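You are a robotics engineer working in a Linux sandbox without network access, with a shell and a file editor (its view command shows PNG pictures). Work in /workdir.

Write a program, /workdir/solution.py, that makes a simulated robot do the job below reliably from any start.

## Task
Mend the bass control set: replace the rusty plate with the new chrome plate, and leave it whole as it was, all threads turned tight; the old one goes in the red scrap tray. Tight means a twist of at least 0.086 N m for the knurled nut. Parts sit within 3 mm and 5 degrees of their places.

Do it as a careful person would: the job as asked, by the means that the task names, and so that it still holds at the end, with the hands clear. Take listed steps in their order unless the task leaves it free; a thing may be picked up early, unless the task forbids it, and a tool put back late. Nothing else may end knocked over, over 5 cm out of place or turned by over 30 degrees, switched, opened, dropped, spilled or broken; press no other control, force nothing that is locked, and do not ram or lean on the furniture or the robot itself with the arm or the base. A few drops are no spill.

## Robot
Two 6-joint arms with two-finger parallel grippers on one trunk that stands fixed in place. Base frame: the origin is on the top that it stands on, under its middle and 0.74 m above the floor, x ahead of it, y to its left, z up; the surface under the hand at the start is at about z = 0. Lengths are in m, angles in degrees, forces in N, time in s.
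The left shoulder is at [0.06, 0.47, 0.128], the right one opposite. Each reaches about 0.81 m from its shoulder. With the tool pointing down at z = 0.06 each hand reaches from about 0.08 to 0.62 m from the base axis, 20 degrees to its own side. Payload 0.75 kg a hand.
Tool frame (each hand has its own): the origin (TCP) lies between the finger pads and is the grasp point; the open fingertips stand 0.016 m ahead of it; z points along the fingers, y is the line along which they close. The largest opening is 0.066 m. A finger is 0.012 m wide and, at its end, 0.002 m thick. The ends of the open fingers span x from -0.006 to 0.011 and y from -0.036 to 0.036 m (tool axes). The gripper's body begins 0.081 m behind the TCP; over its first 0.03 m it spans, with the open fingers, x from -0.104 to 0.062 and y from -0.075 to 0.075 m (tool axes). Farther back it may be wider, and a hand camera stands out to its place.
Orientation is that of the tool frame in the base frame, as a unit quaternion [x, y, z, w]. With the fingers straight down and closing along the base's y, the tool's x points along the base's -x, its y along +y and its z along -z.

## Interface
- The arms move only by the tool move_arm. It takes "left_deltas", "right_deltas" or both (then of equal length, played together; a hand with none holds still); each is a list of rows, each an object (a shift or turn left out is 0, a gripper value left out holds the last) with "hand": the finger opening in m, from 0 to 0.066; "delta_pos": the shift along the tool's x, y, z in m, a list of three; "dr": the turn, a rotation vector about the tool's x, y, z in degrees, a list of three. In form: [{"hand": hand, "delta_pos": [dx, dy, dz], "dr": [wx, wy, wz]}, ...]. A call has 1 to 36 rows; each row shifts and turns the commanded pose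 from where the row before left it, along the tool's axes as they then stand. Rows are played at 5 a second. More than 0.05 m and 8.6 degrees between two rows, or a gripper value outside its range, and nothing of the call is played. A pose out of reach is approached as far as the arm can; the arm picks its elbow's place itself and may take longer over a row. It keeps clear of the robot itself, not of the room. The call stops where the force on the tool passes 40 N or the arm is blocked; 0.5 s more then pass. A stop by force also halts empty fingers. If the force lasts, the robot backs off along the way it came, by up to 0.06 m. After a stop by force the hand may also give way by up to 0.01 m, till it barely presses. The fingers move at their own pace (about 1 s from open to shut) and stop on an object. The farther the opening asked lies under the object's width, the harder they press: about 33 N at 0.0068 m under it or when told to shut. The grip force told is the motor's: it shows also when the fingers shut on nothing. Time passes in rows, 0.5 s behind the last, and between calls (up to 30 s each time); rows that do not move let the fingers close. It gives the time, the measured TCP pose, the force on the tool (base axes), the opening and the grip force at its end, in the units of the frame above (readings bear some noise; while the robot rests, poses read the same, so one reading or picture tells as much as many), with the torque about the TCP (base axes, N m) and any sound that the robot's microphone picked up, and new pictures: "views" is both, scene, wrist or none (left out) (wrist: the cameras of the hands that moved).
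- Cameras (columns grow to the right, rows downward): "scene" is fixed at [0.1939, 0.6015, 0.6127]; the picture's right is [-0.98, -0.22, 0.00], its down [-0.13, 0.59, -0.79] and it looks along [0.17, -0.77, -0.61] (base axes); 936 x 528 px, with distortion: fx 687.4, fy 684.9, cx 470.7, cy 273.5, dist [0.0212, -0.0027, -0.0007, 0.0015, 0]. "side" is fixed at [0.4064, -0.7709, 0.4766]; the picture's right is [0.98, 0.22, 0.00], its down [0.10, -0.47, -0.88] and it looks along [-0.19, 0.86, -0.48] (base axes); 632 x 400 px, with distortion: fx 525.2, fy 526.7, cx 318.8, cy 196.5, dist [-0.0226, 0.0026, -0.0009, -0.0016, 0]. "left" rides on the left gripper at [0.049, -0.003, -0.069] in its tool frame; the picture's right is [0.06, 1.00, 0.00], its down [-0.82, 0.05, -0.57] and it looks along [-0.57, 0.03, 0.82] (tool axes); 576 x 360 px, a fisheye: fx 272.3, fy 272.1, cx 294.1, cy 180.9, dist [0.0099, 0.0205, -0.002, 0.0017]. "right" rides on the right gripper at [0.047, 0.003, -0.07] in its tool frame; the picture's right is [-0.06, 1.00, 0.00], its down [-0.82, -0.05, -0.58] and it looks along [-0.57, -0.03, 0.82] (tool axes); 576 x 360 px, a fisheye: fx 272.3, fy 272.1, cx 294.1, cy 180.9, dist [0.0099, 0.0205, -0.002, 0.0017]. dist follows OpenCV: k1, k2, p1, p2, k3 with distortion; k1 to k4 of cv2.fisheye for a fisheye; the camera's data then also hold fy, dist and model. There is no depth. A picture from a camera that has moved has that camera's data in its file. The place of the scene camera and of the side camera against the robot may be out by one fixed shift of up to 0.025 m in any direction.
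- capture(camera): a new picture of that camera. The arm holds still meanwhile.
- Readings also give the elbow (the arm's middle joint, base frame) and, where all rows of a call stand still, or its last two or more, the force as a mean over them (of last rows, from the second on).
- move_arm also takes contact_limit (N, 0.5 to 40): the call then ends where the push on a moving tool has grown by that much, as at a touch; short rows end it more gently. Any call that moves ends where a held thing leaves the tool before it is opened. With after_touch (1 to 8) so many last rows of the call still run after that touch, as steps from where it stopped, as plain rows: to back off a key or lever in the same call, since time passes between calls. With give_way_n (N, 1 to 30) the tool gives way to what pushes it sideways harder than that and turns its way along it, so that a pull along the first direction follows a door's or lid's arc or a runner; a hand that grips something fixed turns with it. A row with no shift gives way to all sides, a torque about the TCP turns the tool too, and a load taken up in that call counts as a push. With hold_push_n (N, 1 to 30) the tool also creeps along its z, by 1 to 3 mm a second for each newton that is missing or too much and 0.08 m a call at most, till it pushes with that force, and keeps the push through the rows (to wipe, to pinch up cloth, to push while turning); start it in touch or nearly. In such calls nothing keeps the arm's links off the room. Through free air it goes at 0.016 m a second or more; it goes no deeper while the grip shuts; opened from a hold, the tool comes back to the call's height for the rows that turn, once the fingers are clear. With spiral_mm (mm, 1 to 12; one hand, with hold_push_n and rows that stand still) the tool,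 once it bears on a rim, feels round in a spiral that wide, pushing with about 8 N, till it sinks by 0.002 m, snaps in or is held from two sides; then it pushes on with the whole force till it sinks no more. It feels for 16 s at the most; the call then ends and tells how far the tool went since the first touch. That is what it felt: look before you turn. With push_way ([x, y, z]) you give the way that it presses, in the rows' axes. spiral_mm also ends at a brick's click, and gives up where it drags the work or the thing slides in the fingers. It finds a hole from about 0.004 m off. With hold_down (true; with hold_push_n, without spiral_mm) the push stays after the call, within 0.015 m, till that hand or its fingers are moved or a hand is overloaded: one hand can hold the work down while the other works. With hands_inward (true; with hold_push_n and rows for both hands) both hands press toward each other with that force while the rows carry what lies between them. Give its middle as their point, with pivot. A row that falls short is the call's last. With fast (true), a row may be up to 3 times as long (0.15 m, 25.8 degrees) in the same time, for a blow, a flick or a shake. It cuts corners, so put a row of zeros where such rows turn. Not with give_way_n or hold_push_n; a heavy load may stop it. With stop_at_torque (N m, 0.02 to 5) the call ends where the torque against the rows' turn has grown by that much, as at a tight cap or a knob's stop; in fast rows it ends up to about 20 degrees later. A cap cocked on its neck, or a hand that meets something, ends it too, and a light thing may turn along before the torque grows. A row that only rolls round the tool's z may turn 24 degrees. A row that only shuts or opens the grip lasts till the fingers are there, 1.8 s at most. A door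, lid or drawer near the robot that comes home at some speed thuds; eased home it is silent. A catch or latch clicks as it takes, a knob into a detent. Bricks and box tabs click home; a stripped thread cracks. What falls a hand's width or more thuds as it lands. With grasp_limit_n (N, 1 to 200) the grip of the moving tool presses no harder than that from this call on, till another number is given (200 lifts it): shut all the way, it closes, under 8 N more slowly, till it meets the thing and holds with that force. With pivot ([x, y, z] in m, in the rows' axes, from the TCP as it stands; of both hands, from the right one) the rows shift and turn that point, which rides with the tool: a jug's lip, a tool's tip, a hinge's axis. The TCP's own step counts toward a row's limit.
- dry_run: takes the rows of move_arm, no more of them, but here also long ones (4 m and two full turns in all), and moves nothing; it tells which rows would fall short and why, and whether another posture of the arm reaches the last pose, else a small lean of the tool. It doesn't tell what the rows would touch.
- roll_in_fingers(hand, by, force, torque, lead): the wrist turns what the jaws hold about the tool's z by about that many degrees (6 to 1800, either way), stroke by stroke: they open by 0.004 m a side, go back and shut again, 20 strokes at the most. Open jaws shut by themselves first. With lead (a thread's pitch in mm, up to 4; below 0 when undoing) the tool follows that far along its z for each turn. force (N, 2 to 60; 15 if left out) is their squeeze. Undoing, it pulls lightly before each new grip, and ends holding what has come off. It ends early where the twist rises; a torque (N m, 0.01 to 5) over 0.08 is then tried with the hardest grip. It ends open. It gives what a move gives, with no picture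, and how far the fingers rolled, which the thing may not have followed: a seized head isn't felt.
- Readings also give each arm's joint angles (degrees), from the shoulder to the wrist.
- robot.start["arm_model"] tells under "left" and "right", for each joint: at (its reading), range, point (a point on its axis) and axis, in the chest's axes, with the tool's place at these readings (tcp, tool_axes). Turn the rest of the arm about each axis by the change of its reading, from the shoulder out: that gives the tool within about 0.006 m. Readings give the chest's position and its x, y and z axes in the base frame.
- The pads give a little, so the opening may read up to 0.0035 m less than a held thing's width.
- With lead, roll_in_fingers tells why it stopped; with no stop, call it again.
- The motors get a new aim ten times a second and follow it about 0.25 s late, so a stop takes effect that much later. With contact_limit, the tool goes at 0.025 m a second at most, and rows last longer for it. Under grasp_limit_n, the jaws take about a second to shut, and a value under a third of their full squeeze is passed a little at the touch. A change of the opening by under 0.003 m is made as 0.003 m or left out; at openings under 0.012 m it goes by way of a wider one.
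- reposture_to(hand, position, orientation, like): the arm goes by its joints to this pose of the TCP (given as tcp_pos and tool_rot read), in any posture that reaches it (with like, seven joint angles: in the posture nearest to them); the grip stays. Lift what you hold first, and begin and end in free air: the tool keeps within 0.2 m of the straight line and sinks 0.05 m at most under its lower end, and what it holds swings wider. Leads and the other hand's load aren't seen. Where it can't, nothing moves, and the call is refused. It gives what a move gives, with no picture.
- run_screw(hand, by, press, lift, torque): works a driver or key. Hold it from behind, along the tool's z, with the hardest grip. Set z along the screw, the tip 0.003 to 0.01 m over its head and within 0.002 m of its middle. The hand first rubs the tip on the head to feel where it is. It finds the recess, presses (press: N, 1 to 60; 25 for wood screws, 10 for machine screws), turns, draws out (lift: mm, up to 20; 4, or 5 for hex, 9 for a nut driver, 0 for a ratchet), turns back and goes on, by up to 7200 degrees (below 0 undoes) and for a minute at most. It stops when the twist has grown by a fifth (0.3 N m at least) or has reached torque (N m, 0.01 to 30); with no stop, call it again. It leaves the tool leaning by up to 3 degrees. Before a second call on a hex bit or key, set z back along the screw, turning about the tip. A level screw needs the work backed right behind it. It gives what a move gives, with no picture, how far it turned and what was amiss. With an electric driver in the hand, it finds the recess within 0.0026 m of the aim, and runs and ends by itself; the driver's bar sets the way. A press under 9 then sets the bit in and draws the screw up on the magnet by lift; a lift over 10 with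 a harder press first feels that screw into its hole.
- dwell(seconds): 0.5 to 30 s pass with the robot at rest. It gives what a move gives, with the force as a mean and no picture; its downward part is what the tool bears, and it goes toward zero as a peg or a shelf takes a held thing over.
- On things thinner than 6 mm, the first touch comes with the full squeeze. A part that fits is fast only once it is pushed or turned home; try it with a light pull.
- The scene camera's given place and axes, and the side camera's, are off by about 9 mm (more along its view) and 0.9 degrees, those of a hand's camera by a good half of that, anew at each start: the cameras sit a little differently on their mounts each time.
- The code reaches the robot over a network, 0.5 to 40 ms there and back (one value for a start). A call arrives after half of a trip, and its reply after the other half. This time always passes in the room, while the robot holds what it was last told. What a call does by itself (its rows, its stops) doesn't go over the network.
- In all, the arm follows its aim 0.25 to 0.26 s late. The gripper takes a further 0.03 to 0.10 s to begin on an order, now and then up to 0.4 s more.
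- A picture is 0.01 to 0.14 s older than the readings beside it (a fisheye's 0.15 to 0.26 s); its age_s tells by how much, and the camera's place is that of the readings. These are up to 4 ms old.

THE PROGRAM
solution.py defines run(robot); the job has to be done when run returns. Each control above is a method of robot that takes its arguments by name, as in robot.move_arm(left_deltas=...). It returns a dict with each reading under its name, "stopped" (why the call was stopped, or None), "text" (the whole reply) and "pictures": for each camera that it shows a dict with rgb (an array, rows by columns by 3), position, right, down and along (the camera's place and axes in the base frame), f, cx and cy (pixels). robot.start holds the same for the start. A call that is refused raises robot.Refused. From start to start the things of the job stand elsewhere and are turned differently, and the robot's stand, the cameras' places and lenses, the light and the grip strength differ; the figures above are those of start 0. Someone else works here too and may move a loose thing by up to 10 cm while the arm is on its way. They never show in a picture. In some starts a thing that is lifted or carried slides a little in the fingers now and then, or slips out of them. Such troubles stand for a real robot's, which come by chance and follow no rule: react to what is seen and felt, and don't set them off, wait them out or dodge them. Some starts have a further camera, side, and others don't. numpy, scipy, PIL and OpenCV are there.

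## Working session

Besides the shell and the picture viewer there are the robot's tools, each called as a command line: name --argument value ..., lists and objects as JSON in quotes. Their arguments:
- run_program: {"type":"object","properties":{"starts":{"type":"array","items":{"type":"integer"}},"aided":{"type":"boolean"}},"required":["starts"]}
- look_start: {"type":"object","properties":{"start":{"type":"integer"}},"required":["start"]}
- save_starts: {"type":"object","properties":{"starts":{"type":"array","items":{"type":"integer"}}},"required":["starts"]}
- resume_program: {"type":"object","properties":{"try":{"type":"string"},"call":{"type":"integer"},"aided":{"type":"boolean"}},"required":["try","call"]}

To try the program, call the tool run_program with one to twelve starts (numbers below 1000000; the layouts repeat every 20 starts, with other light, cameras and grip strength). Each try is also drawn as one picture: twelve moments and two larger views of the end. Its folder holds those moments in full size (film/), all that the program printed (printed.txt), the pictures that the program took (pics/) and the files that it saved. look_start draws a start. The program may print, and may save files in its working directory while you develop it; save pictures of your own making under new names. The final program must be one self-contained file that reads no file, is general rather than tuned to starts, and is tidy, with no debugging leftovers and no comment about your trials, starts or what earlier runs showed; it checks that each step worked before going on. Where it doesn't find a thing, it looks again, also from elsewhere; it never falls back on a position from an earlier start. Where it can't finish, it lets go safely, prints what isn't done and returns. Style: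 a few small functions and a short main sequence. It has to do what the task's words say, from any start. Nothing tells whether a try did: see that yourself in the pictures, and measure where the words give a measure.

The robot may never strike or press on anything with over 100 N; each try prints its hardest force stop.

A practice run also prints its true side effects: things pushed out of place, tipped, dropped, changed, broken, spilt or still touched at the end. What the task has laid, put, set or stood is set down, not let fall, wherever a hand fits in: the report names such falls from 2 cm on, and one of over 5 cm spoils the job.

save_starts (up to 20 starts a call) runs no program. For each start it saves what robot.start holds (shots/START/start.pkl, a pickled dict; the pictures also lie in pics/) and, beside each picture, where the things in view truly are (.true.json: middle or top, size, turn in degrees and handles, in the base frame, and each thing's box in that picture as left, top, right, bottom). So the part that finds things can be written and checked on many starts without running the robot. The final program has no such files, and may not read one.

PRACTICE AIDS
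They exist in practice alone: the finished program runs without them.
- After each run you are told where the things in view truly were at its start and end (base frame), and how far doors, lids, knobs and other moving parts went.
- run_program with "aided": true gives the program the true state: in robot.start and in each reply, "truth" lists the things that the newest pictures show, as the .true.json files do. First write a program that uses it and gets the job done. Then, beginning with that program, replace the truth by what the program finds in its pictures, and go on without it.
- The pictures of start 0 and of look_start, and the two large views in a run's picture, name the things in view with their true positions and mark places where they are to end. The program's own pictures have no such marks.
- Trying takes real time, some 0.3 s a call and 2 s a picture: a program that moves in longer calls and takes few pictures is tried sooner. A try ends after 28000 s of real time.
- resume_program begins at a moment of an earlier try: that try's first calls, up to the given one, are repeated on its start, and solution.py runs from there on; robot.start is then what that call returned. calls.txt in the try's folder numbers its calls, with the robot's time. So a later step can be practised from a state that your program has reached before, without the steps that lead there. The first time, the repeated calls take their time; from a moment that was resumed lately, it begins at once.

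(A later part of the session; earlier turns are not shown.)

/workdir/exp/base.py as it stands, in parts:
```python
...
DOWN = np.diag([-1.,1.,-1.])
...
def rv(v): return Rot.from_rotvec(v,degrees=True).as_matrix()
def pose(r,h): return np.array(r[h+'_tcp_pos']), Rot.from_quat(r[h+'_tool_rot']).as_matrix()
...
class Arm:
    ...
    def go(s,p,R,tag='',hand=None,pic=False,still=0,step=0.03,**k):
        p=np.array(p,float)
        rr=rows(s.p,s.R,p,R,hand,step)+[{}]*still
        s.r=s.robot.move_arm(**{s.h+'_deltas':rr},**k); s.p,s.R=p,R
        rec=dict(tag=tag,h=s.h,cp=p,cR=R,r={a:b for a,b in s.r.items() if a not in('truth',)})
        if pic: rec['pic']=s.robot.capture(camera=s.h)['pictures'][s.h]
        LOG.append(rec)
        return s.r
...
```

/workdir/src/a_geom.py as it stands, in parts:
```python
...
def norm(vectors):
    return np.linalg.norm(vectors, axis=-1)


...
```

```bash
cd /workdir && ls && cat src/a_geom.py && cat exp/base.py
```

```text
blk.pkl
corr.pkl
exp
mont.py
mounts.pkl
pics
plot.py
runs
shots
solution.py
src
start0
t_axis.py
t_blk0.py
t_cams.py
t_err.py
t_fing0.py
t_fing1.py
t_fr.py
t_fr2.py
t_fr3.py
t_list.py
t_trk.py
vis0.py
"""Mend the bass control set: swap its rusty plate for the chrome one.

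Every fine move is guided by a hand camera. The camera is first placed against the fingers that it
sees; the wooden base of the set, which is screwed to the table, then tells where the hand truly is.
"""
import cv2
import numpy as np
from scipy.ndimage import gaussian_filter, gaussian_filter1d, map_coordinates
from scipy.spatial.transform import Rotation

MM = 0.001
UP = np.array([0.0, 0.0, 1.0])
DOWN = np.diag([-1.0, 1.0, -1.0])
TIP = 0.016

# Sizes of the set. Heights are above the table; the base's frame has y along the row of pots.
BASE_HALF = np.array([0.032, 0.0953])
BASE_TOP = 0.0178
SCREWS = np.array([[x, y, 0.021] for x in (-0.0222, 0.0222) for y in (-0.0855, 0.0855)])
POT_PITCH = 0.052
PLATE_HALF = np.array([0.016, 0.080])
PLATE_TOP = 0.036
KNOB_TOP = 0.062

# Edges of the finger on the +y side, from its inner face: outer ridge, tip, far side of the pad.
FINGER = MM * np.array([[[4.9, 1.97, 16], [12.56, 18.48, -22]],
                        [[4.9, 0, 16], [-4.9, 0, 16]],
                        [[-4.9, -0.05, 16], [-28.95, 6.71, -50]]])
PAD_X = 0.0037


class Trouble(Exception):
    """A step did not work."""


# ---------------------------------------------------------------- geometry

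def turn(vector):
    """Rotation matrix of a rotation vector in degrees."""
    return Rotation.from_rotvec(np.asarray(vector, float), degrees=True).as_matrix()


def turn_vector(matrix):
    return Rotation.from_matrix(matrix).as_rotvec(degrees=True)


def yawed(angle):
    return turn(angle * UP)


def norm(vectors):
    return np.linalg.norm(vectors, axis=-1)


def grid(*ranges):
    return np.stack(np.meshgrid(*ranges), -1).reshape(-1, len(ranges))


class Frame:
    """A place and three axes."""

    def __init__(self, position, axes):
        self.position, self.axes = np.array(position, float), np.array(axes, float)

    def outer(self, points):
        return np.asarray(points) @ self.axes.T + self.position

    def inner(self, points):
        return (np.asarray(points) - self.position) @ self.axes

    def __matmul__(self, other):
        return Frame(self.outer(other.position), self.axes @ other.axes)

    def inverse(self):
        return Frame(-self.position @ self.axes, self.axes.T)

    def nudged(self, change):
        """Shifted by change[:3] and turned about its own origin by change[3:], in the outer axes."""
        return Frame(self.position + change[:3], turn(change[3:]) @ self.axes)


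def outline(points, along, out):
    """Edge samples, each with a neighbour along the edge and one on its brighter side."""
    points = np.asarray(points, float)
    return np.stack([points, points + 1e-5 * np.asarray(along), points + 1e-5 * np.asarray(out)])


def line(start, end, out, count, span=(0.04, 0.96)):
    start, end = np.asarray(start, float), np.asarray(end, float)
    return outline(start + np.linspace(*span, count)[:, None] * (end - start), end - start, out)


def arc(centre, radius, count, middle=0.0, width=360.0, out=1):
    angles = np.radians(middle + width * ((np.arange(count) + 0.5) / count - 0.5))
    spokes = np.c_[np.cos(angles), np.sin(angles), np.zeros(count)]
    return outline(np.asarray(centre) + radius * spokes, np.cross(UP, spokes), out * spokes)


def joined(outlines):
    return np.concatenate(outlines, axis=1)


# ---------------------------------------------------------------- pictures

def sample(image, pixels):
    return map_coordinates(image, [pixels[..., 1], pixels[..., 0]], order=1, mode="nearest")


class Picture:
    """A fisheye picture, its colours divided by those of the table."""

    def __init__(self, shot):
        self.focal = np.array([shot["f"], shot["fy"]])
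        self.centre = np.array([shot["cx"], shot["cy"]])
        self.series = np.r_[shot["dist"][::-1], 1.0]
        rgb = shot["rgb"].astype(np.float32)
        self.size = np.array(rgb.shape[1::-1])
        some = rgb[::4, ::4].reshape(-1, 3)
        some = some[some[:, 1] > 0.7 * np.percentile(some[:, 1], 90)]
        self.rgb = rgb / np.median(some, axis=0)
        self.grey = gaussian_filter(self.rgb[..., 1:].mean(axis=2), 0.4)
        red, green, blue = np.moveaxis(gaussian_filter(self.rgb, (1, 1, 0)) + 0.01, 2, 0)
        self.wood = ((red > 1.2 * green) & (red < 2.1 * green) & (red > 1.25 * blue) & (red > 0.14)).astype(np.float32)
        self.red = ((red > 2.1 * green) & (red > 0.25)).astype(np.float32)

    def project(self, points):
        """Pixels of points given in the camera's frame."""
        radius = np.hypot(points[..., 0], points[..., 1]) + 1e-12
        angle = np.arctan2(radius, points[..., 2])
        scale = angle * np.polyval(self.series, angle ** 2) / radius
        return points[..., :2] * scale[..., None] * self.focal + self.centre

    def rays(self, pixels):
        flat = (pixels - self.centre) / self.focal
        bent = norm(flat)[..., None] + 1e-12
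        angle = bent
        for _ in range(8):
            angle = bent / np.polyval(self.series, angle ** 2)
        return np.concatenate([np.sin(angle) * flat / bent, np.cos(angle)], axis=-1)

    def shows(self, pixels, margin=4):
        inside = ((pixels > margin) & (pixels < self.size - 1 - margin)).all(axis=-1)
        return inside & (norm(pixels - self.centre) < 1.07 * self.focal[0] - margin)


def edge_normals(pixels):
    along, out = pixels[1] - pixels[0], pixels[2] - pixels[0]
    normals = np.c_[-along[:, 1], along[:, 0]] / (norm(along)[:, None] + 1e-30)
    return normals * np.sign((normals * out).sum(axis=1))[:, None]


def find_edges(image, pixels, normals, reach):
    """The steepest rise within reach along each normal: its pixel and its height."""
    steps = np.arange(-reach - 2, reach + 2.01, 0.25)
    profile = sample(image, pixels[:, None] + steps[:, None] * normals[:, None])
    rise = 8 * gaussian_filter1d(profile, 2.5, axis=1, order=1, mode="nearest")
    best = 8 + rise[:, 8:-8].argmax(axis=1)
    before, peak, after = (rise[np.arange(len(best)), best + k] for k in (-1, 0, 1))
    fine = np.clip(0.5 * (before - after) / (before - 2 * peak + after - 1e-9), -1, 1)
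    is_peak = (peak >= before) & (peak >= after)
    return pixels + (steps[best] + 0.25 * fine)[:, None] * normals, peak * is_peak


def fit_edges(draw, detect, start, spread, reaches):
    """Fit a model's numbers so that its outline lies on the edges of a picture.

    draw(numbers) gives the outline's pixels, detect(pixels, normals, reach) the edges found there and
    which of them count; spread is how far from zero each number is expected to lie.
    Returns the numbers and which samples ended on an edge.
    """
    numbers, spread = np.array(start, float), np.asarray(spread, float)
    for reach in reaches:
        pixels = draw(numbers)
        normals = edge_normals(pixels)
        found, good = detect(pixels[0], normals, reach)
        slopes = np.stack([((draw(numbers + step)[0] - pixels[0]) * normals).sum(axis=1)
                           for step in np.diag(1e-3 * spread)], axis=1) / 1e-3
        misses = ((found - pixels[0]) * normals).sum(axis=1)
        change = np.zeros(len(numbers))
        for scale in reach * np.array([1.0, 0.6, 0.4, 0.25, 0.25, 0.25]):
            weights = good / (1 + ((misses - slopes @ change) / scale) ** 2) ** 2 / max(0.25 * reach, 0.6) ** 2
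            change = np.linalg.solve(slopes.T @ (weights[:, None] * slopes) + np.eye(len(numbers)),
                                     slopes.T @ (weights * misses) - numbers / spread)
        numbers = numbers + change * spread
    return numbers, good & (abs(misses - slopes @ change) < 0.8)


def finger_outline(opening):
    one = joined([line(*FINGER[0], (1, 1, 1), 14, (0.06, 0.8)), line(*FINGER[1], (0, -1, 0.3), 6, (0.2, 0.8)),
                  line(*FINGER[2], (-0.3, -1, 0), 18, (0.04, 0.8))]) + [PAD_X, opening / 2, 0]
    return joined([one, one * [1, -1, 1]])


def fit_mount(mount, views):
    """The camera's frame in the tool's, from (picture, opening) pairs; and the share of edges met."""
    edges = [finger_outline(opening) for _, opening in views]
    shifts = grid(*3 * [np.arange(-18, 18.1, 1.5) * MM])
    scores = 0
    for (picture, _), edge in zip(views, edges):
        edge = edge[:, edge[0, :, 2] > 0]
        dark = gaussian_filter((picture.grey < 0.4).astype(float), 2.5)
        normals = edge_normals(picture.project(mount.inner(edge)))
        pixels = picture.project(mount.inner(edge[0] - shifts[:, None]))
        scores = scores + (sample(dark, pixels - 4 * normals) - sample(dark, pixels + 4 * normals)).mean(axis=1)

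    def draw(change):
        return joined([picture.project(mount.nudged(change).inner(edge)) for (picture, _), edge in zip(views, edges)])

    def detect(pixels, normals, reach):
        parts = zip(views, np.split(pixels, len(views)), np.split(normals, len(views)))
        found, rise = map(np.concatenate, zip(*(find_edges(view[0].grey, p, n, reach) for view, p, n in parts)))
        return found, (rise > 0.1) & views[0][0].shows(found)

    change, met = fit_edges(draw, detect, np.r_[shifts[scores.argmax()], 0, 0, 0], 3 * [0.008] + 3 * [0.45],
                            (16, 10, 6, 3, 2, 2))
    return mount.nudged(change), met.mean()


def base_outline(eye):
    """What a camera at eye, in the base's frame, sees of its edges and screws; and which are screws."""
    (x, y), rims = BASE_HALF, []
    for side in (-1, 1):
        z = 0 if side * eye[0] > x else BASE_TOP
        long_edge = line([side * x, -y, z], [side * x, y, z], (side, 0, 0), 48)
        beside_label = (abs((long_edge[0, :, 1] / POT_PITCH + 0.5) % 1 - 0.5) > 0.36) | (abs(long_edge[0, :, 1]) > 0.072)
        rims.append(long_edge[:, beside_label | (side > 0)])
        z = 0 if side * eye[1] > y else BASE_TOP
        rims.append(line([-x, side * y, z], [x, side * y, z], (0, side, 0), 16, (0.07, 0.93)))
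    rims = joined(rims)
    edges = joined([rims] + [arc(screw, 0.0035, 12, out=-1) for screw in SCREWS])
    sight = eye - edges[0]
    hidden = np.zeros(edges.shape[1], bool)
    for z in np.linspace(PLATE_TOP - 0.002, KNOB_TOP, 6):
        at = edges[0] + sight * ((z - edges[0, :, 2]) / sight[:, 2])[:, None]
        if z < PLATE_TOP:
            nearest, radius = np.clip(at[:, 1], -0.064, 0.064), PLATE_HALF[0]
        else:
            nearest, radius = POT_PITCH * np.clip(np.round(at[:, 1] / POT_PITCH), -1, 1), 0.010
        hidden |= np.hypot(at[:, 0], at[:, 1] - nearest) < radius + 0.0015
    return edges[:, ~hidden], (np.arange(len(hidden)) >= rims.shape[1])[~hidden]


def fit_base(picture, tool, mount, shift, tilt):
    """Correct a tool frame, given in the base's frame and good to about shift (m) and tilt (degrees).

    Returns the frame and how many samples met the long edges, the ends and the screws.
    """
    camera = tool @ mount
    edges, screw = base_outline(camera.position)
    wide = 3 * shift + 3 * np.radians(tilt) * tool.position[2]
    start = np.zeros(6)
    if wide > 0.004:
        steps = np.linspace(-wide, wide, 25)
        shifts = grid(steps, steps, np.linspace(-2 * shift, 2 * shift, 7))
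        rims = edges[:, ~screw]
        normals = edge_normals(picture.project(camera.inner(rims)))
        pixels = picture.project(camera.inner(rims[0] - shifts[:, None]))
        wood = gaussian_filter(picture.wood, 1.2)
        scores = sample(wood, pixels - 3 * normals) * np.clip(sample(picture.grey, pixels + 3 * normals), 0, 0.7)
        start[:3] = shifts[(scores * (1 - sample(wood, pixels + 3 * normals))).sum(axis=1).argmax()]

    def detect(pixels, normals, reach):
        found, rise = find_edges(picture.grey, pixels, normals, reach)
        on_wood = sample(picture.wood, found - 2.5 * normals) > 0.5
        return found, (rise > 0.07) & on_wood & picture.shows(found) & ((reach < 5) | ~screw)

    change = start
    for reaches in ((8, 6, 4), (4, 3, 2, 2)):
        edges, screw = base_outline((tool.nudged(change) @ mount).position)
        change, met = fit_edges(lambda c: picture.project((tool.nudged(c) @ mount).inner(edges)), detect, change,
                                3 * [shift] + 3 * [tilt], reaches)
    end = abs(edges[0, :, 1]) > BASE_HALF[1] - 1e-4
    return tool.nudged(change), np.array([(met & ~screw & ~end).sum(), (met & end).sum(), (met & screw).sum()])
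import numpy as np, pickle
from scipy.spatial.transform import Rotation as Rot
DOWN = np.diag([-1.,1.,-1.])
LOG=[]
def rv(v): return Rot.from_rotvec(v,degrees=True).as_matrix()
def pose(r,h): return np.array(r[h+'_tcp_pos']), Rot.from_quat(r[h+'_tool_rot']).as_matrix()
def rows(p0,R0,p1,R1,hand=None,step=0.03,astep=8):
    w=Rot.from_matrix(R0.T@R1).as_rotvec(degrees=True)
    n=int(max(1,np.ceil(np.linalg.norm(p1-p0)/step),np.ceil(np.linalg.norm(w)/astep)))
    out=[];R=R0
    for i in range(n):
        d={'delta_pos':(R.T@(p1-p0)/n).tolist(),'dr':(w/n).tolist()}
        if hand is not None: d['hand']=hand
        out.append(d); R=R@rv(w/n)
    return out
def fk(model,q):
    R=np.eye(3);t=np.zeros(3);ax=[];pt=[]
    for a,p,at,qi in zip(model['axis'],model['point'],model['at'],q):
        a=np.array(a);p=np.array(p)
        if not a.any(): continue
        a=a/np.linalg.norm(a)
        ax.append(R@a);pt.append(R@p+t)
        Q=rv(a*(qi-at)); t=t+R@(p-Q@p); R=R@Q
    tcp=R@model['tcp']+t
    J=np.array([np.r_[np.cross(a,tcp-p),a] for a,p in zip(ax,pt)]).T
    return tcp,R@np.array(model['tool_axes']).T,J
class Arm:
    def __init__(s,robot,h):
        s.robot=robot;s.h=h;s.r=robot.start;s.p,s.R=pose(s.r,h)
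        s.model=robot.start.get('arm_model',{}).get(h)
    def go(s,p,R,tag='',hand=None,pic=False,still=0,step=0.03,**k):
        p=np.array(p,float)
        rr=rows(s.p,s.R,p,R,hand,step)+[{}]*still
        s.r=s.robot.move_arm(**{s.h+'_deltas':rr},**k); s.p,s.R=p,R
        rec=dict(tag=tag,h=s.h,cp=p,cR=R,r={a:b for a,b in s.r.items() if a not in('truth',)})
        if pic: rec['pic']=s.robot.capture(camera=s.h)['pictures'][s.h]
        LOG.append(rec)
        return s.r
    def J(s): return fk(s.model,s.r[s.h+'_joint angles'])[2]
    def dq(s,dq,**k):
        v=s.J()@np.radians(dq)
        return s.go(s.p+v[:3],rv(np.degrees(v[3:]))@s.R,**k)
def truth(robot,name): return [t for t in robot.start['truth'] if t['name']==name]
def save(robot): pickle.dump(dict(log=LOG,start=dict(robot.start)),open('log.pkl','wb'))
```

```bash
cd /workdir && cat exp/e5.py && cat exp/e3.py | head -80 && cat plot.py mont.py && cat shots/0/pics/*scene*.true.json | head -150
```

```text
def Jw(a):
    J=a.J(); p,R=pose(a.r,a.h); d=-0.2*R[:,2]
    return (J[:3,:3]+np.cross(J[3:,:3].T,d).T)*np.pi/180
def settle(a,t,mode):
    errs=[]; boost=np.zeros(3); last=None
    for i in range(25):
        p,R=pose(a.r,a.h); e=t-p; errs.append(e)
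        if np.hypot(e[0],e[1])<0.0003 and abs(e[2])<0.001: break
        if mode=='I': d=e
        elif mode[0]=='D':
            J=Jw(a); eq=np.linalg.solve(J,e); lag=np.linalg.solve(J,a.p-p); s=np.sign(eq)
            band=np.array([0.27,0.55,0.3])*float(mode[1:]); need=np.abs(eq)>np.array([0.02,0.04,0.04])
            d=J@(eq+need*s*np.maximum(0,band-lag*s))
        elif mode=='M':
            J=Jw(a); eq=np.linalg.solve(J,e); s=np.sign(eq); need=np.abs(eq)>np.array([0.02,0.04,0.04])
            d=J@(np.where(need,s*np.maximum(abs(eq),[0.08,0.15,0.1]),eq))
        a.go(a.p+d,a.R)
    return i,errs
def run(robot):
    A={h:Arm(robot,h) for h in ('left','right')}
    A['right'].go([0.25,-0.3,0.22],DOWN)
    a=A['left']; rng=np.random.default_rng(0)
    for c in ([0.32,0.06,0.13],[0.366,0.012,0.12]):
      for mode in ('I','M','D0.6','D1.0'):
        rng=np.random.default_rng(0); N=[];drift=[]
        for k in range(8):
            t=np.array(c)+rng.normal(size=3)*[0.002,0.002,0.005]
            a.go(t,DOWN)
            n,errs=settle(a,t,mode); N.append(n)
            p=pose(a.r,'left')[0]; a.go(a.p,a.R); drift.append(np.linalg.norm((pose(a.r,'left')[0]-p)[:2]))
            if k==3: print((np.array(errs)*1000).round(1).tolist())
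        print(c,mode,N,np.round(np.array(drift)*1000,1))
def run(robot):
    A={h:Arm(robot,h) for h in ('left','right')}
    A['right'].go([0.25,-0.3,0.22],DOWN)
    a=A['left']
    a.go([0.32,0.06,0.13],DOWN,still=3)
    for j,st in enumerate((0.1,0.1,0.1,0.3,0.3,0.4)):
        for sg in [1]*10+[-1]*20+[1]*20+[-1]*10:
            dq=np.zeros(6);dq[j]=sg*st
            a.dq(dq,tag=('sweep',j,sg*st))
    save(robot)
import numpy as np, cv2
def plot(series,W=420,H=300,title=''):
    im=np.full((H,W,3),255,'uint8'); X=np.concatenate([s[0] for s in series]);Y=np.concatenate([s[1] for s in series])
    x0,x1,y0,y1=X.min(),X.max()+1e-9,Y.min(),Y.max()+1e-9
    cols=[(200,0,0),(0,0,200),(0,150,0),(0,150,150),(150,0,150),(0,0,0)]
    for s,c in zip(series,cols*5):
        p=np.c_[10+(np.array(s[0])-x0)/(x1-x0)*(W-20),H-10-(np.array(s[1])-y0)/(y1-y0)*(H-35)].astype(np.int32)
        cv2.polylines(im,[p],False,c,1,cv2.LINE_AA)
        for q in p: cv2.circle(im,tuple(q),2,c,-1)
    cv2.putText(im,'%s x[%.2f,%.2f] y[%.2f,%.2f]'%(title,x0,x1,y0,y1),(4,14),0,0.45,(0,0,0)); cv2.rectangle(im,(0,0),(W-1,H-1),(150,150,150))
    return im
def grid(ims,cols,out='pics/m.png'):
    ims=list(ims)+[np.full_like(ims[0],255)]*(-len(ims)%cols); cv2.imwrite(out,np.vstack([np.hstack(ims[i:i+cols]) for i in range(0,len(ims),cols)]))
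import sys
from PIL import Image, ImageDraw
def mont(files,out,cols=2,scale=1.5,crop=None):
    ims=[]
    for f in files:
        m=Image.open(f).convert('RGB')
        if crop: m=m.crop(crop)
        m=m.resize((int(m.width*scale),int(m.height*scale)),Image.BICUBIC)
        ImageDraw.Draw(m).text((3,3),f.split('/')[-1],fill=(0,255,0))
        ims.append(m)
    w=max(m.width for m in ims);h=max(m.height for m in ims)
    W=Image.new('RGB',(w*cols,h*((len(ims)+cols-1)//cols)))
    for i,m in enumerate(ims): W.paste(m,((i%cols)*w,(i//cols)*h))
    W.save(out)
if __name__=='__main__':
    a=sys.argv[1:]
    crop=tuple(map(int,a[3].split(','))) if a[3]!='-' else None
    mont(a[4:],a[0],int(a[1]),float(a[2]),crop)
{"time_s": 0.0, "things": [{"name": "chrome plate", "centre": [0.268, 0.137, 0.019], "size": [0.16, 0.032, 0.002], "yaw": -23.0, "tilt": 0, "foot_top_z": [0.018, 0.02], "box": [421, 402, 553, 483]}, {"name": "knurled nut", "centre": [0.366, 0.012, 0.039], "size": [0.017, 0.017, 0.006], "yaw": -90.0, "tilt": 0, "foot_top_z": [0.036, 0.042], "box": [418, 333, 432, 340]}, {"name": "dome knob", "centre": [0.366, 0.012, 0.053], "size": [0.02, 0.02, 0.018], "yaw": -90.0, "tilt": 0, "foot_top_z": [0.044, 0.062], "box": [416, 316, 433, 336]}, {"name": "knurled nut", "centre": [0.366, -0.04, 0.039], "size": [0.017, 0.017, 0.006], "yaw": -90.0, "tilt": 0, "foot_top_z": [0.036, 0.042], "box": [429, 306, 442, 312]}, {"name": "dome knob", "centre": [0.366, -0.04, 0.053], "size": [0.02, 0.02, 0.018], "yaw": -90.0, "tilt": 0, "foot_top_z": [0.044, 0.062], "box": [427, 289, 444, 308]}, {"name": "knurled nut", "centre": [0.366, -0.092, 0.039], "size": [0.017, 0.017, 0.006], "yaw": -90.0, "tilt": 0, "foot_top_z": [0.036, 0.042], "box": [439, 281, 451, 287]}, {"name": "dome knob", "centre":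 [0.366, -0.092, 0.053], "size": [0.02, 0.02, 0.018], "yaw": -90.0, "tilt": 0, "foot_top_z": [0.044, 0.062], "box": [437, 264, 453, 283]}, {"name": "rusty plate", "centre": [0.366, -0.04, 0.035], "size": [0.16, 0.032, 0.002], "yaw": -90.0, "tilt": 0, "foot_top_z": [0.034, 0.036], "box": [409, 271, 459, 353]}, {"name": "red scrap tray", "top": [0.318, -0.256, 0.004], "size": [0.076, 0.2], "yaw": -88.0}, {"name": "scrap tray", "centre": [0.318, -0.256, 0.014], "size": [0.085, 0.21, 0.028], "yaw": -88.0, "tilt": 0, "foot_top_z": [0.0, 0.028], "box": [429, 203, 574, 262]}, {"name": "plate rest", "centre": [0.268, 0.137, 0.009], "size": [0.04, 0.12, 0.018], "yaw": -113.0, "tilt": 0, "foot_top_z": [0.0, 0.018], "box": [428, 415, 532, 492]}, {"name": "leaflet", "centre": [0.608, 0.037, 0.133], "size": [0.42, 0.193, 0.265], "yaw": -94.0, "tilt": 0, "foot_top_z": [0.0, 0.265], "box": [-21, 72, 370, 499]}, {"name": "ferrite bar", "centre": [0.296, -0.48, 0.018], "size": [0.056, 0.011, 0.007], "yaw": -90.0, "tilt": 0, "foot_top_z": [0.014, 0.021], "box": [531, 152, 542, 171]}, {"name": "keeper bar", "centre": [0.351, -0.48, 0.018], "size": [0.066, 0.009, 0.007], "yaw": -90.0, "tilt": 0, "foot_top_z": [0.014, 0.021]}, {"name": "ribbed board", "centre": [0.351, -0.48, 0.007], "size": [0.09, 0.17, 0.014], "yaw": -90.0, "tilt": 0, "foot_top_z": [0.0, 0.014], "box": [453, 152, 556, 184]}, {"name": "keeper bar", "centre": [0.406, -0.48, 0.018], "size": [0.066, 0.009, 0.007], "yaw": -90.0, "tilt": 0, "foot_top_z": [0.014, 0.021]}]}
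```

View /workdir/start0/pics/000_scene.png

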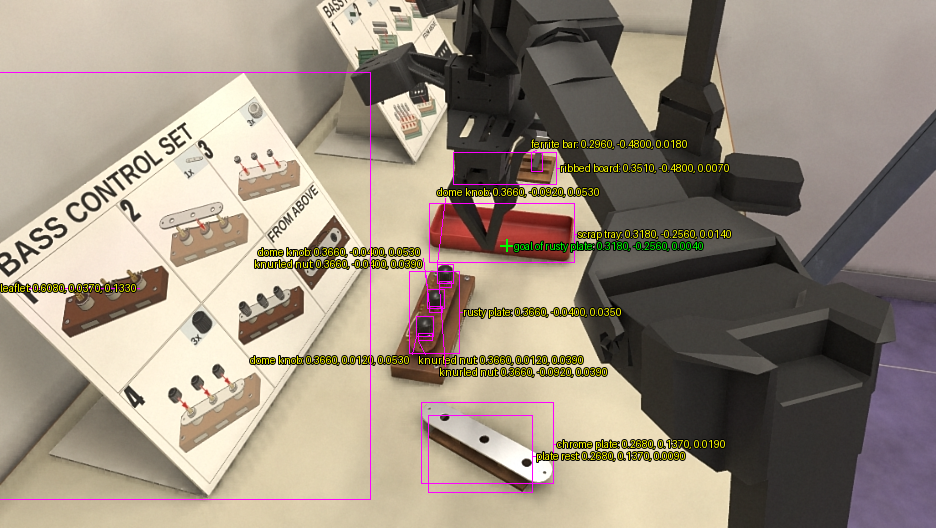

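```bash
cd /workdir && cat > exp/e6.py <<'E'
def run(robot):
    A={h:Arm(robot,h) for h in ('left','right')}
    A['right'].go([0.25,-0.3,0.22],DOWN)
    a=A['left']; rng=np.random.default_rng(0)
    for c in ([0.32,0.06,0.13],[0.366,0.012,0.12]):
        for k in range(4):
            t=np.array(c)+rng.normal(size=3)*[0.002,0.002,0.005]
            a.go(t+rng.normal(size=3)*0.02+[0,0,0.03],DOWN)
            a.go(t,DOWN)
            E=[pose(a.r,'left')[0]-t]
            for s in (2,4,8,16,30,30,30):
                r=robot.dwell(seconds=s); E.append(pose(r,'left')[0]-t)
            print(' | '.join('%.1f %.1f %.1f'%tuple(e*1000) for e in E), np.round(Rot.from_matrix(pose(r,'left')[1]@DOWN.T).as_rotvec(degrees=True),2))
    print(r['text'])
E
cat exp/base.py exp/e6.py > solution.py
```

```text
(no output)
```

run_program --starts '[4]' --aided true

```text
start 4: the program ran to its end; ended at 1010 s after 73 calls; force stops 0; side effects: none; picture: runs/007_start4/film.png
truly, at the start (base frame, m): chrome plate middle [0.296, 0.291, 0.019], turned -29.0 degrees; knurled nut middle [0.266, 0.112, 0.039], turned -90.0 degrees; dome knob middle [0.266, 0.112, 0.053], turned -90.0 degrees; knurled nut middle [0.266, 0.06, 0.039], turned -90.0 degrees; dome knob middle [0.266, 0.06, 0.053], turned -90.0 degrees; knurled nut middle [0.266, 0.008, 0.039], turned -90.0 degrees; dome knob middle [0.266, 0.008, 0.053], turned -90.0 degrees; rusty plate middle [0.266, 0.06, 0.035], turned -90.0 degrees; red scrap tray top [0.298, -0.105, 0.004], turned 82.0 degrees; scrap tray middle [0.298, -0.105, 0.014], turned 82.0 degrees; plate rest middle [0.296, 0.291, 0.009], turned -119.0 degrees; leaflet middle [0.549, 0.128, 0.133], turned -90.0 degrees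; keeper bar middle [0.306, -0.38, 0.018], turned -90.0 degrees; keeper bar middle [0.251, -0.38, 0.018], turned -90.0 degrees; ribbed board middle [0.251, -0.38, 0.007], turned -90.0 degrees; ferrite bar middle [0.196, -0.38, 0.018], turned -90.0 degrees
truly, at the end (base frame, m): chrome plate middle [0.296, 0.291, 0.019], turned -29.0 degrees; knurled nut middle [0.266, 0.112, 0.039], turned -90.0 degrees; dome knob middle [0.266, 0.112, 0.053], turned -90.0 degrees; knurled nut middle [0.266, 0.06, 0.039], turned -90.0 degrees; dome knob middle [0.266, 0.06, 0.053], turned -90.0 degrees; knurled nut middle [0.266, 0.008, 0.039], turned -90.0 degrees; dome knob middle [0.266, 0.008, 0.053], turned -90.0 degrees; rusty plate middle [0.266, 0.06, 0.035], turned -90.0 degrees; red scrap tray top [0.298, -0.105, 0.004], turned 82.0 degrees; scrap tray middle [0.298, -0.105, 0.014], turned 82.0 degrees; keeper bar middle [0.251, -0.38, 0.018], turned -90.0 degrees; leaflet middle [0.549, 0.128, 0.133], turned -90.0 degrees; keeper bar middle [0.306, -0.38, 0.018], turned -90.0 degrees; ferrite bar middle [0.196, -0.38, 0.018], turned -90.0 degrees; ribbed board middle [0.251, -0.38, 0.007], turned -90.0 degrees; plate rest middle [0.296, 0.291, 0.009], turned -119.0 degrees
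-0.6 -2.4 -8.6 | -0.6 -2.1 -8.4 | -0.6 -1.6 -8.2 | -0.2 -1.1 -7.4 | 0.1 -0.2 -5.8 | 0.5 -0.1 -4.0 | 0.8 0.3 -3.1 | 0.9 0.3 -2.7 [ 0.46 -0.11 -0.11]
-0.4 -1.9 2.4 | -0.1 -1.8 1.9 | -0.0 -1.5 1.1 | 0.4 -1.1 0.4 | 0.5 -0.6 -0.8 | 0.6 -0.3 -1.1 | 0.7 -0.2 -1.3 | 0.8 -0.2 -1.4 [ 0.46 -0.23 -0.11]
-0.2 -2.3 -1.7 | -0.3 -1.9 -2.7 | -0.3 -1.5 -2.8 | -0.1 -0.9 -2.8 | -0.0 -0.4 -2.6 | 0.2 -0.1 -2.1 | 0.5 0.0 -1.9 | 0.6 0.0 -1.8 [ 0.46 -0.23 -0.11]
2.9 -0.8 -7.2 | 2.5 -0.4 -7.6 | 2.1 -0.1 -7.0 | 1.7 0.1 -6.1 | 1.4 0.0 -4.7 | 0.9 0.1 -2.7 | 0.9 0.0 -1.9 | 0.9 0.0 -1.5 [ 0.46 -0.11 -0.23]
-0.2 -2.5 -0.7 | -0.0 -2.4 -1.0 | 0.2 -2.2 -1.4 | 0.4 -1.8 -1.9 | 0.6 -1.3 -2.2 | 1.0 -1.0 -2.5 | 1.4 -1.2 -2.5 | 1.5 -1.1 -2.5 [ 0.57  0.   -0.11]
3.9 0.9 -12.2 | 3.7 0.8 -11.7 | 3.4 0.6 -10.7 | 3.0 0.5 -9.4 | 2.2 0.0 -7.3 | 1.8 -0.4 -5.2 | 1.5 -0.4 -4.4 | 1.4 -0.5 -4.0 [ 0.69  0.   -0.23]
-15.2 19.1 -53.6 | -16.5 20.4 -53.8 | -16.5 19.7 -52.5 | -16.7 19.2 -50.5 | -17.0 18.0 -47.9 | -17.3 17.1 -45.3 | -17.6 16.8 -44.5 | -17.7 16.7 -44.1 [ 0.57  0.   -0.23]
-17.1 19.6 -40.0 | -16.9 18.7 -40.5 | -16.8 18.1 -40.4 | -16.9 17.3 -40.7 | -17.3 16.5 -41.3 | -18.2 16.1 -42.5 | -18.4 16.0 -43.0 | -18.4 15.7 -43.3 [ 0.57 -0.11 -0.11]
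time: 1010.1
left_tcp_pos: [0.3503, 0.0293, 0.078]
left_tool_rot: [0.001, 1.0, 0.005, 0.001]
left_wrist_force: [-0.4, -0.3, 0.4]
left_mean force: [-0.1, 0.29, 0.1]
left_torque: [-0.01, 0.0, -0.02]
left_gripper_width: 0.0661
left_grasp_force: 0.0
left_joint angles: [56.7, 38.4, 0.0, 60.8, -0.3, 81.2, 56.6]
left_elbow: [0.1879, 0.2751, 0.326]
right_tcp_pos: [0.2481, -0.3012, 0.2203]
right_tool_rot: [0.002, 1.0, 0.003, 0.002]
right_wrist_force: [0.3, -0.3, 0.5]
right_mean force: [0.01, -0.02, -0.04]
right_torque: [0.02, 0.02, -0.01]
right_gripper_width: 0.0661
right_grasp_force: 0.0
right_joint angles: [41.7, -20.4, 0.0, 112.3, 0.2, 87.7, 41.8]
right_elbow: [0.024, -0.502, 0.4301]
chest position: [-0.0001, -0.0001, 0.128]
chest axes: [[1.0, 0.0, 0.0], [0.0, 1.0, 0.0], [0.0, 0.0, 1.0]]
```

```bash
cd /workdir && cat > exp/e7.py <<'E'
def err6(a,t,R):
    p,Q=pose(a.r,a.h); return np.r_[t-p,Rot.from_matrix(R@Q.T).as_rotvec()]
def settle(a,t,mode):
    errs=[]; K,lim,still,space=mode
    for i in range(10):
        e=err6(a,t,DOWN); errs.append(e)
        if space=='J':
            J=a.J(); eq=np.degrees(np.linalg.solve(J,e)); band=np.array([0.3,0.6,0.35,0.3,0.3,0.3])*lim
            d=J@np.radians(np.clip(K*eq,-band,band))
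            a.go(t+d[:3],rv(np.degrees(d[3:]))@DOWN,still=still)
        else:
            d=K*e[:3]; s=np.linalg.norm(d/np.array([0.0025,0.0025,0.007])/lim); d=d/max(1,s)
            a.go(t+d,DOWN,still=still)
    return np.array(errs)
def run(robot):
    A={h:Arm(robot,h) for h in ('left','right')}
    A['right'].go([0.25,-0.3,0.22],DOWN)
    a=A['left']
    for c in ([0.32,0.06,0.12],):
      for mode in ((2,0.8,10,'C'),(4,0.8,10,'C'),(4,0.8,10,'J'),(4,0.5,10,'J'),(2,0.8,25,'C'),(8,0.8,4,'J')):
        rng=np.random.default_rng(0); E=[]
        for k in range(4):
            t=np.array(c)+rng.normal(size=3)*[0.002,0.002,0.005]
            a.go(t+rng.normal(size=3)*0.01,DOWN)
            a.go(t,DOWN)
            E.append(settle(a,t,mode))
        E=np.array(E)*1000
        print(mode,'xy',np.hypot(E[...,0],E[...,1]).max(0).round(1),'z',abs(E[...,2]).max(0).round(1))
        print('   ',E[3,:,:3].round(1).T.tolist())
E
cat exp/base.py exp/e7.py > solution.py
```

```text
(no output)
```

run_program --starts '[4]' --aided true

```text
start 4: the program ran to its end; ended at 772 s after 289 calls; force stops 0; side effects: none; picture: runs/008_start4/film.png
truly, at the start (base frame, m): chrome plate middle [0.296, 0.291, 0.019], turned -29.0 degrees; knurled nut middle [0.266, 0.112, 0.039], turned -90.0 degrees; dome knob middle [0.266, 0.112, 0.053], turned -90.0 degrees; knurled nut middle [0.266, 0.06, 0.039], turned -90.0 degrees; dome knob middle [0.266, 0.06, 0.053], turned -90.0 degrees; knurled nut middle [0.266, 0.008, 0.039], turned -90.0 degrees; dome knob middle [0.266, 0.008, 0.053], turned -90.0 degrees; rusty plate middle [0.266, 0.06, 0.035], turned -90.0 degrees; red scrap tray top [0.298, -0.105, 0.004], turned 82.0 degrees; scrap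 tray middle [0.298, -0.105, 0.014], turned 82.0 degrees; plate rest middle [0.296, 0.291, 0.009], turned -119.0 degrees; leaflet middle [0.549, 0.128, 0.133], turned -90.0 degrees; keeper bar middle [0.306, -0.38, 0.018], turned -90.0 degrees; keeper bar middle [0.251, -0.38, 0.018], turned -90.0 degrees; ribbed board middle [0.251, -0.38, 0.007], turned -90.0 degrees; ferrite bar middle [0.196, -0.38, 0.018], turned -90.0 degrees
truly, at the end (base frame, m): chrome plate middle [0.296, 0.291, 0.019], turned -29.0 degrees; knurled nut middle [0.266, 0.112, 0.039], turned -90.0 degrees; dome knob middle [0.266, 0.112, 0.053], turned -90.0 degrees; knurled nut middle [0.266, 0.06, 0.039], turned -90.0 degrees; dome knob middle [0.266, 0.06, 0.053], turned -90.0 degrees; knurled nut middle [0.266, 0.008, 0.039], turned -90.0 degrees; dome knob middle [0.266, 0.008, 0.053], turned -90.0 degrees; rusty plate middle [0.266, 0.06, 0.035], turned -90.0 degrees; red scrap tray top [0.298, -0.105, 0.004], turned 82.0 degrees; scrap tray middle [0.298, -0.105, 0.014], turned 82.0 degrees; keeper bar middle [0.251, -0.38, 0.018], turned -90.0 degrees; keeper bar middle [0.306, -0.38, 0.018], turned -90.0 degrees; ferrite bar middle [0.196, -0.38, 0.018], turned -90.0 degrees; ribbed board middle [0.251, -0.38, 0.007], turned -90.0 degrees; leaflet middle [0.549, 0.128, 0.133], turned -90.0 degrees; plate rest middle [0.296, 0.291, 0.009], turned -119.0 degrees
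(2, 0.8, 10, 'C') xy [4.1 2.  1.5 1.4 1.4 1.4 1.2 1.4 1.1 1.6] z [7.9 6.4 5.5 5.  4.3 3.8 3.3 5.2 2.5 2.2]
    [[-4.1, -1.8, -1.1, -1.2, -1.1, -1.1, -0.9, -0.8, -1.1, -1.0], [-0.2, -0.9, -1.0, -0.8, -0.8, -0.6, -0.2, -0.1, -0.1, -0.0], [7.9, 6.4, 5.5, 5.0, 4.3, 3.8, 3.3, 2.9, 2.5, 2.2]]
(4, 0.8, 10, 'C') xy [4.6 2.3 1.8 1.6 1.6 2.  1.2 1.4 1.4 1.2] z [7.8 6.  5.5 5.  4.3 3.7 3.7 3.3 2.5 3.3]
    [[-4.6, -2.2, -1.4, -1.3, -1.3, -1.2, -1.1, -1.3, -1.4, -1.2], [-0.2, -0.6, -1.2, -1.0, -0.9, -0.8, -0.6, -0.5, -0.1, -0.1], [7.8, 6.0, 5.5, 5.0, 4.3, 3.7, 3.2, 2.6, 2.5, 2.4]]
(4, 0.8, 10, 'J') xy [4.8 2.  2.3 1.7 1.7 1.4 1.  0.7 1.3 1. ] z [8.4 6.6 6.  5.7 5.2 5.5 5.  4.7 4.4 4.1]
    [[-4.8, -1.9, -2.0, -0.2, -0.7, -0.3, -0.7, -0.5, 0.3, -0.7], [-0.6, 0.6, 1.2, -0.8, 0.4, -0.0, 0.7, -0.1, -0.8, 0.8], [8.4, 6.6, 6.0, 5.7, 5.2, 5.0, 4.7, 4.7, 4.0, 3.8]]
(4, 0.5, 10, 'J') xy [5.1 2.3 2.1 1.9 1.9 1.7 1.6 1.5 1.4 1.6] z [9.1 7.7 7.3 7.1 6.7 6.4 6.1 5.7 5.4 5.4]
    [[-5.1, -2.2, -1.9, -1.8, -1.7, -1.6, -1.5, -1.4, -1.4, -1.5], [0.1, 0.7, 0.7, 0.5, 0.4, 0.5, 0.4, 0.4, 0.3, 0.3], [9.1, 7.7, 7.3, 7.1, 6.7, 6.4, 6.1, 5.7, 5.4, 5.4]]
(2, 0.8, 25, 'C') xy [5.3 2.6 2.1 1.5 1.4 1.2 1.4 0.9 0.8 0.7] z [8.6 5.9 4.8 4.  2.8 1.8 1.6 2.3 1.8 1.2]
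    [[-5.3, -2.4, -1.7, -1.2, -1.1, -1.2, -1.1, -0.9, -0.6, -0.5], [-0.6, -1.0, -1.3, -0.9, -0.8, -0.3, -0.0, -0.0, -0.1, -0.0], [8.6, 5.9, 4.8, 4.0, 2.8, 1.8, 1.6, 1.5, 1.4, 1.2]]
(8, 0.8, 4, 'J') xy [4.8 2.3 1.4 1.9 1.4 2.4 2.1 1.3 2.  1.6] z [8.9 6.1 6.1 5.9 5.8 5.5 6.1 3.8 4.5 3.4]
    [[-4.8, -1.6, -0.7, -1.4, -0.6, -1.2, 0.0, -0.5, -1.5, -1.4], [-0.6, 0.2, 1.0, -1.3, -0.4, 0.7, -1.0, 1.2, 1.4, 0.1], [8.9, 6.1, 6.1, 5.9, 5.8, 5.5, 6.1, 3.6, 3.4, 3.4]]
```

```bash
cd /workdir && cat runs/008_start4/printed.txt
```

```text
(2, 0.8, 10, 'C') xy [4.1 2.  1.5 1.4 1.4 1.4 1.2 1.4 1.1 1.6] z [7.9 6.4 5.5 5.  4.3 3.8 3.3 5.2 2.5 2.2]
    [[-4.1, -1.8, -1.1, -1.2, -1.1, -1.1, -0.9, -0.8, -1.1, -1.0], [-0.2, -0.9, -1.0, -0.8, -0.8, -0.6, -0.2, -0.1, -0.1, -0.0], [7.9, 6.4, 5.5, 5.0, 4.3, 3.8, 3.3, 2.9, 2.5, 2.2]]
(4, 0.8, 10, 'C') xy [4.6 2.3 1.8 1.6 1.6 2.  1.2 1.4 1.4 1.2] z [7.8 6.  5.5 5.  4.3 3.7 3.7 3.3 2.5 3.3]
    [[-4.6, -2.2, -1.4, -1.3, -1.3, -1.2, -1.1, -1.3, -1.4, -1.2], [-0.2, -0.6, -1.2, -1.0, -0.9, -0.8, -0.6, -0.5, -0.1, -0.1], [7.8, 6.0, 5.5, 5.0, 4.3, 3.7, 3.2, 2.6, 2.5, 2.4]]
(4, 0.8, 10, 'J') xy [4.8 2.  2.3 1.7 1.7 1.4 1.  0.7 1.3 1. ] z [8.4 6.6 6.  5.7 5.2 5.5 5.  4.7 4.4 4.1]
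    [[-4.8, -1.9, -2.0, -0.2, -0.7, -0.3, -0.7, -0.5, 0.3, -0.7], [-0.6, 0.6, 1.2, -0.8, 0.4, -0.0, 0.7, -0.1, -0.8, 0.8], [8.4, 6.6, 6.0, 5.7, 5.2, 5.0, 4.7, 4.7, 4.0, 3.8]]
(4, 0.5, 10, 'J') xy [5.1 2.3 2.1 1.9 1.9 1.7 1.6 1.5 1.4 1.6] z [9.1 7.7 7.3 7.1 6.7 6.4 6.1 5.7 5.4 5.4]
    [[-5.1, -2.2, -1.9, -1.8, -1.7, -1.6, -1.5, -1.4, -1.4, -1.5], [0.1, 0.7, 0.7, 0.5, 0.4, 0.5, 0.4, 0.4, 0.3, 0.3], [9.1, 7.7, 7.3, 7.1, 6.7, 6.4, 6.1, 5.7, 5.4, 5.4]]
(2, 0.8, 25, 'C') xy [5.3 2.6 2.1 1.5 1.4 1.2 1.4 0.9 0.8 0.7] z [8.6 5.9 4.8 4.  2.8 1.8 1.6 2.3 1.8 1.2]
    [[-5.3, -2.4, -1.7, -1.2, -1.1, -1.2, -1.1, -0.9, -0.6, -0.5], [-0.6, -1.0, -1.3, -0.9, -0.8, -0.3, -0.0, -0.0, -0.1, -0.0], [8.6, 5.9, 4.8, 4.0, 2.8, 1.8, 1.6, 1.5, 1.4, 1.2]]
(8, 0.8, 4, 'J') xy [4.8 2.3 1.4 1.9 1.4 2.4 2.1 1.3 2.  1.6] z [8.9 6.1 6.1 5.9 5.8 5.5 6.1 3.8 4.5 3.4]
    [[-4.8, -1.6, -0.7, -1.4, -0.6, -1.2, 0.0, -0.5, -1.5, -1.4], [-0.6, 0.2, 1.0, -1.3, -0.4, 0.7, -1.0, 1.2, 1.4, 0.1], [8.9, 6.1, 6.1, 5.9, 5.8, 5.5, 6.1, 3.6, 3.4, 3.4]]
```

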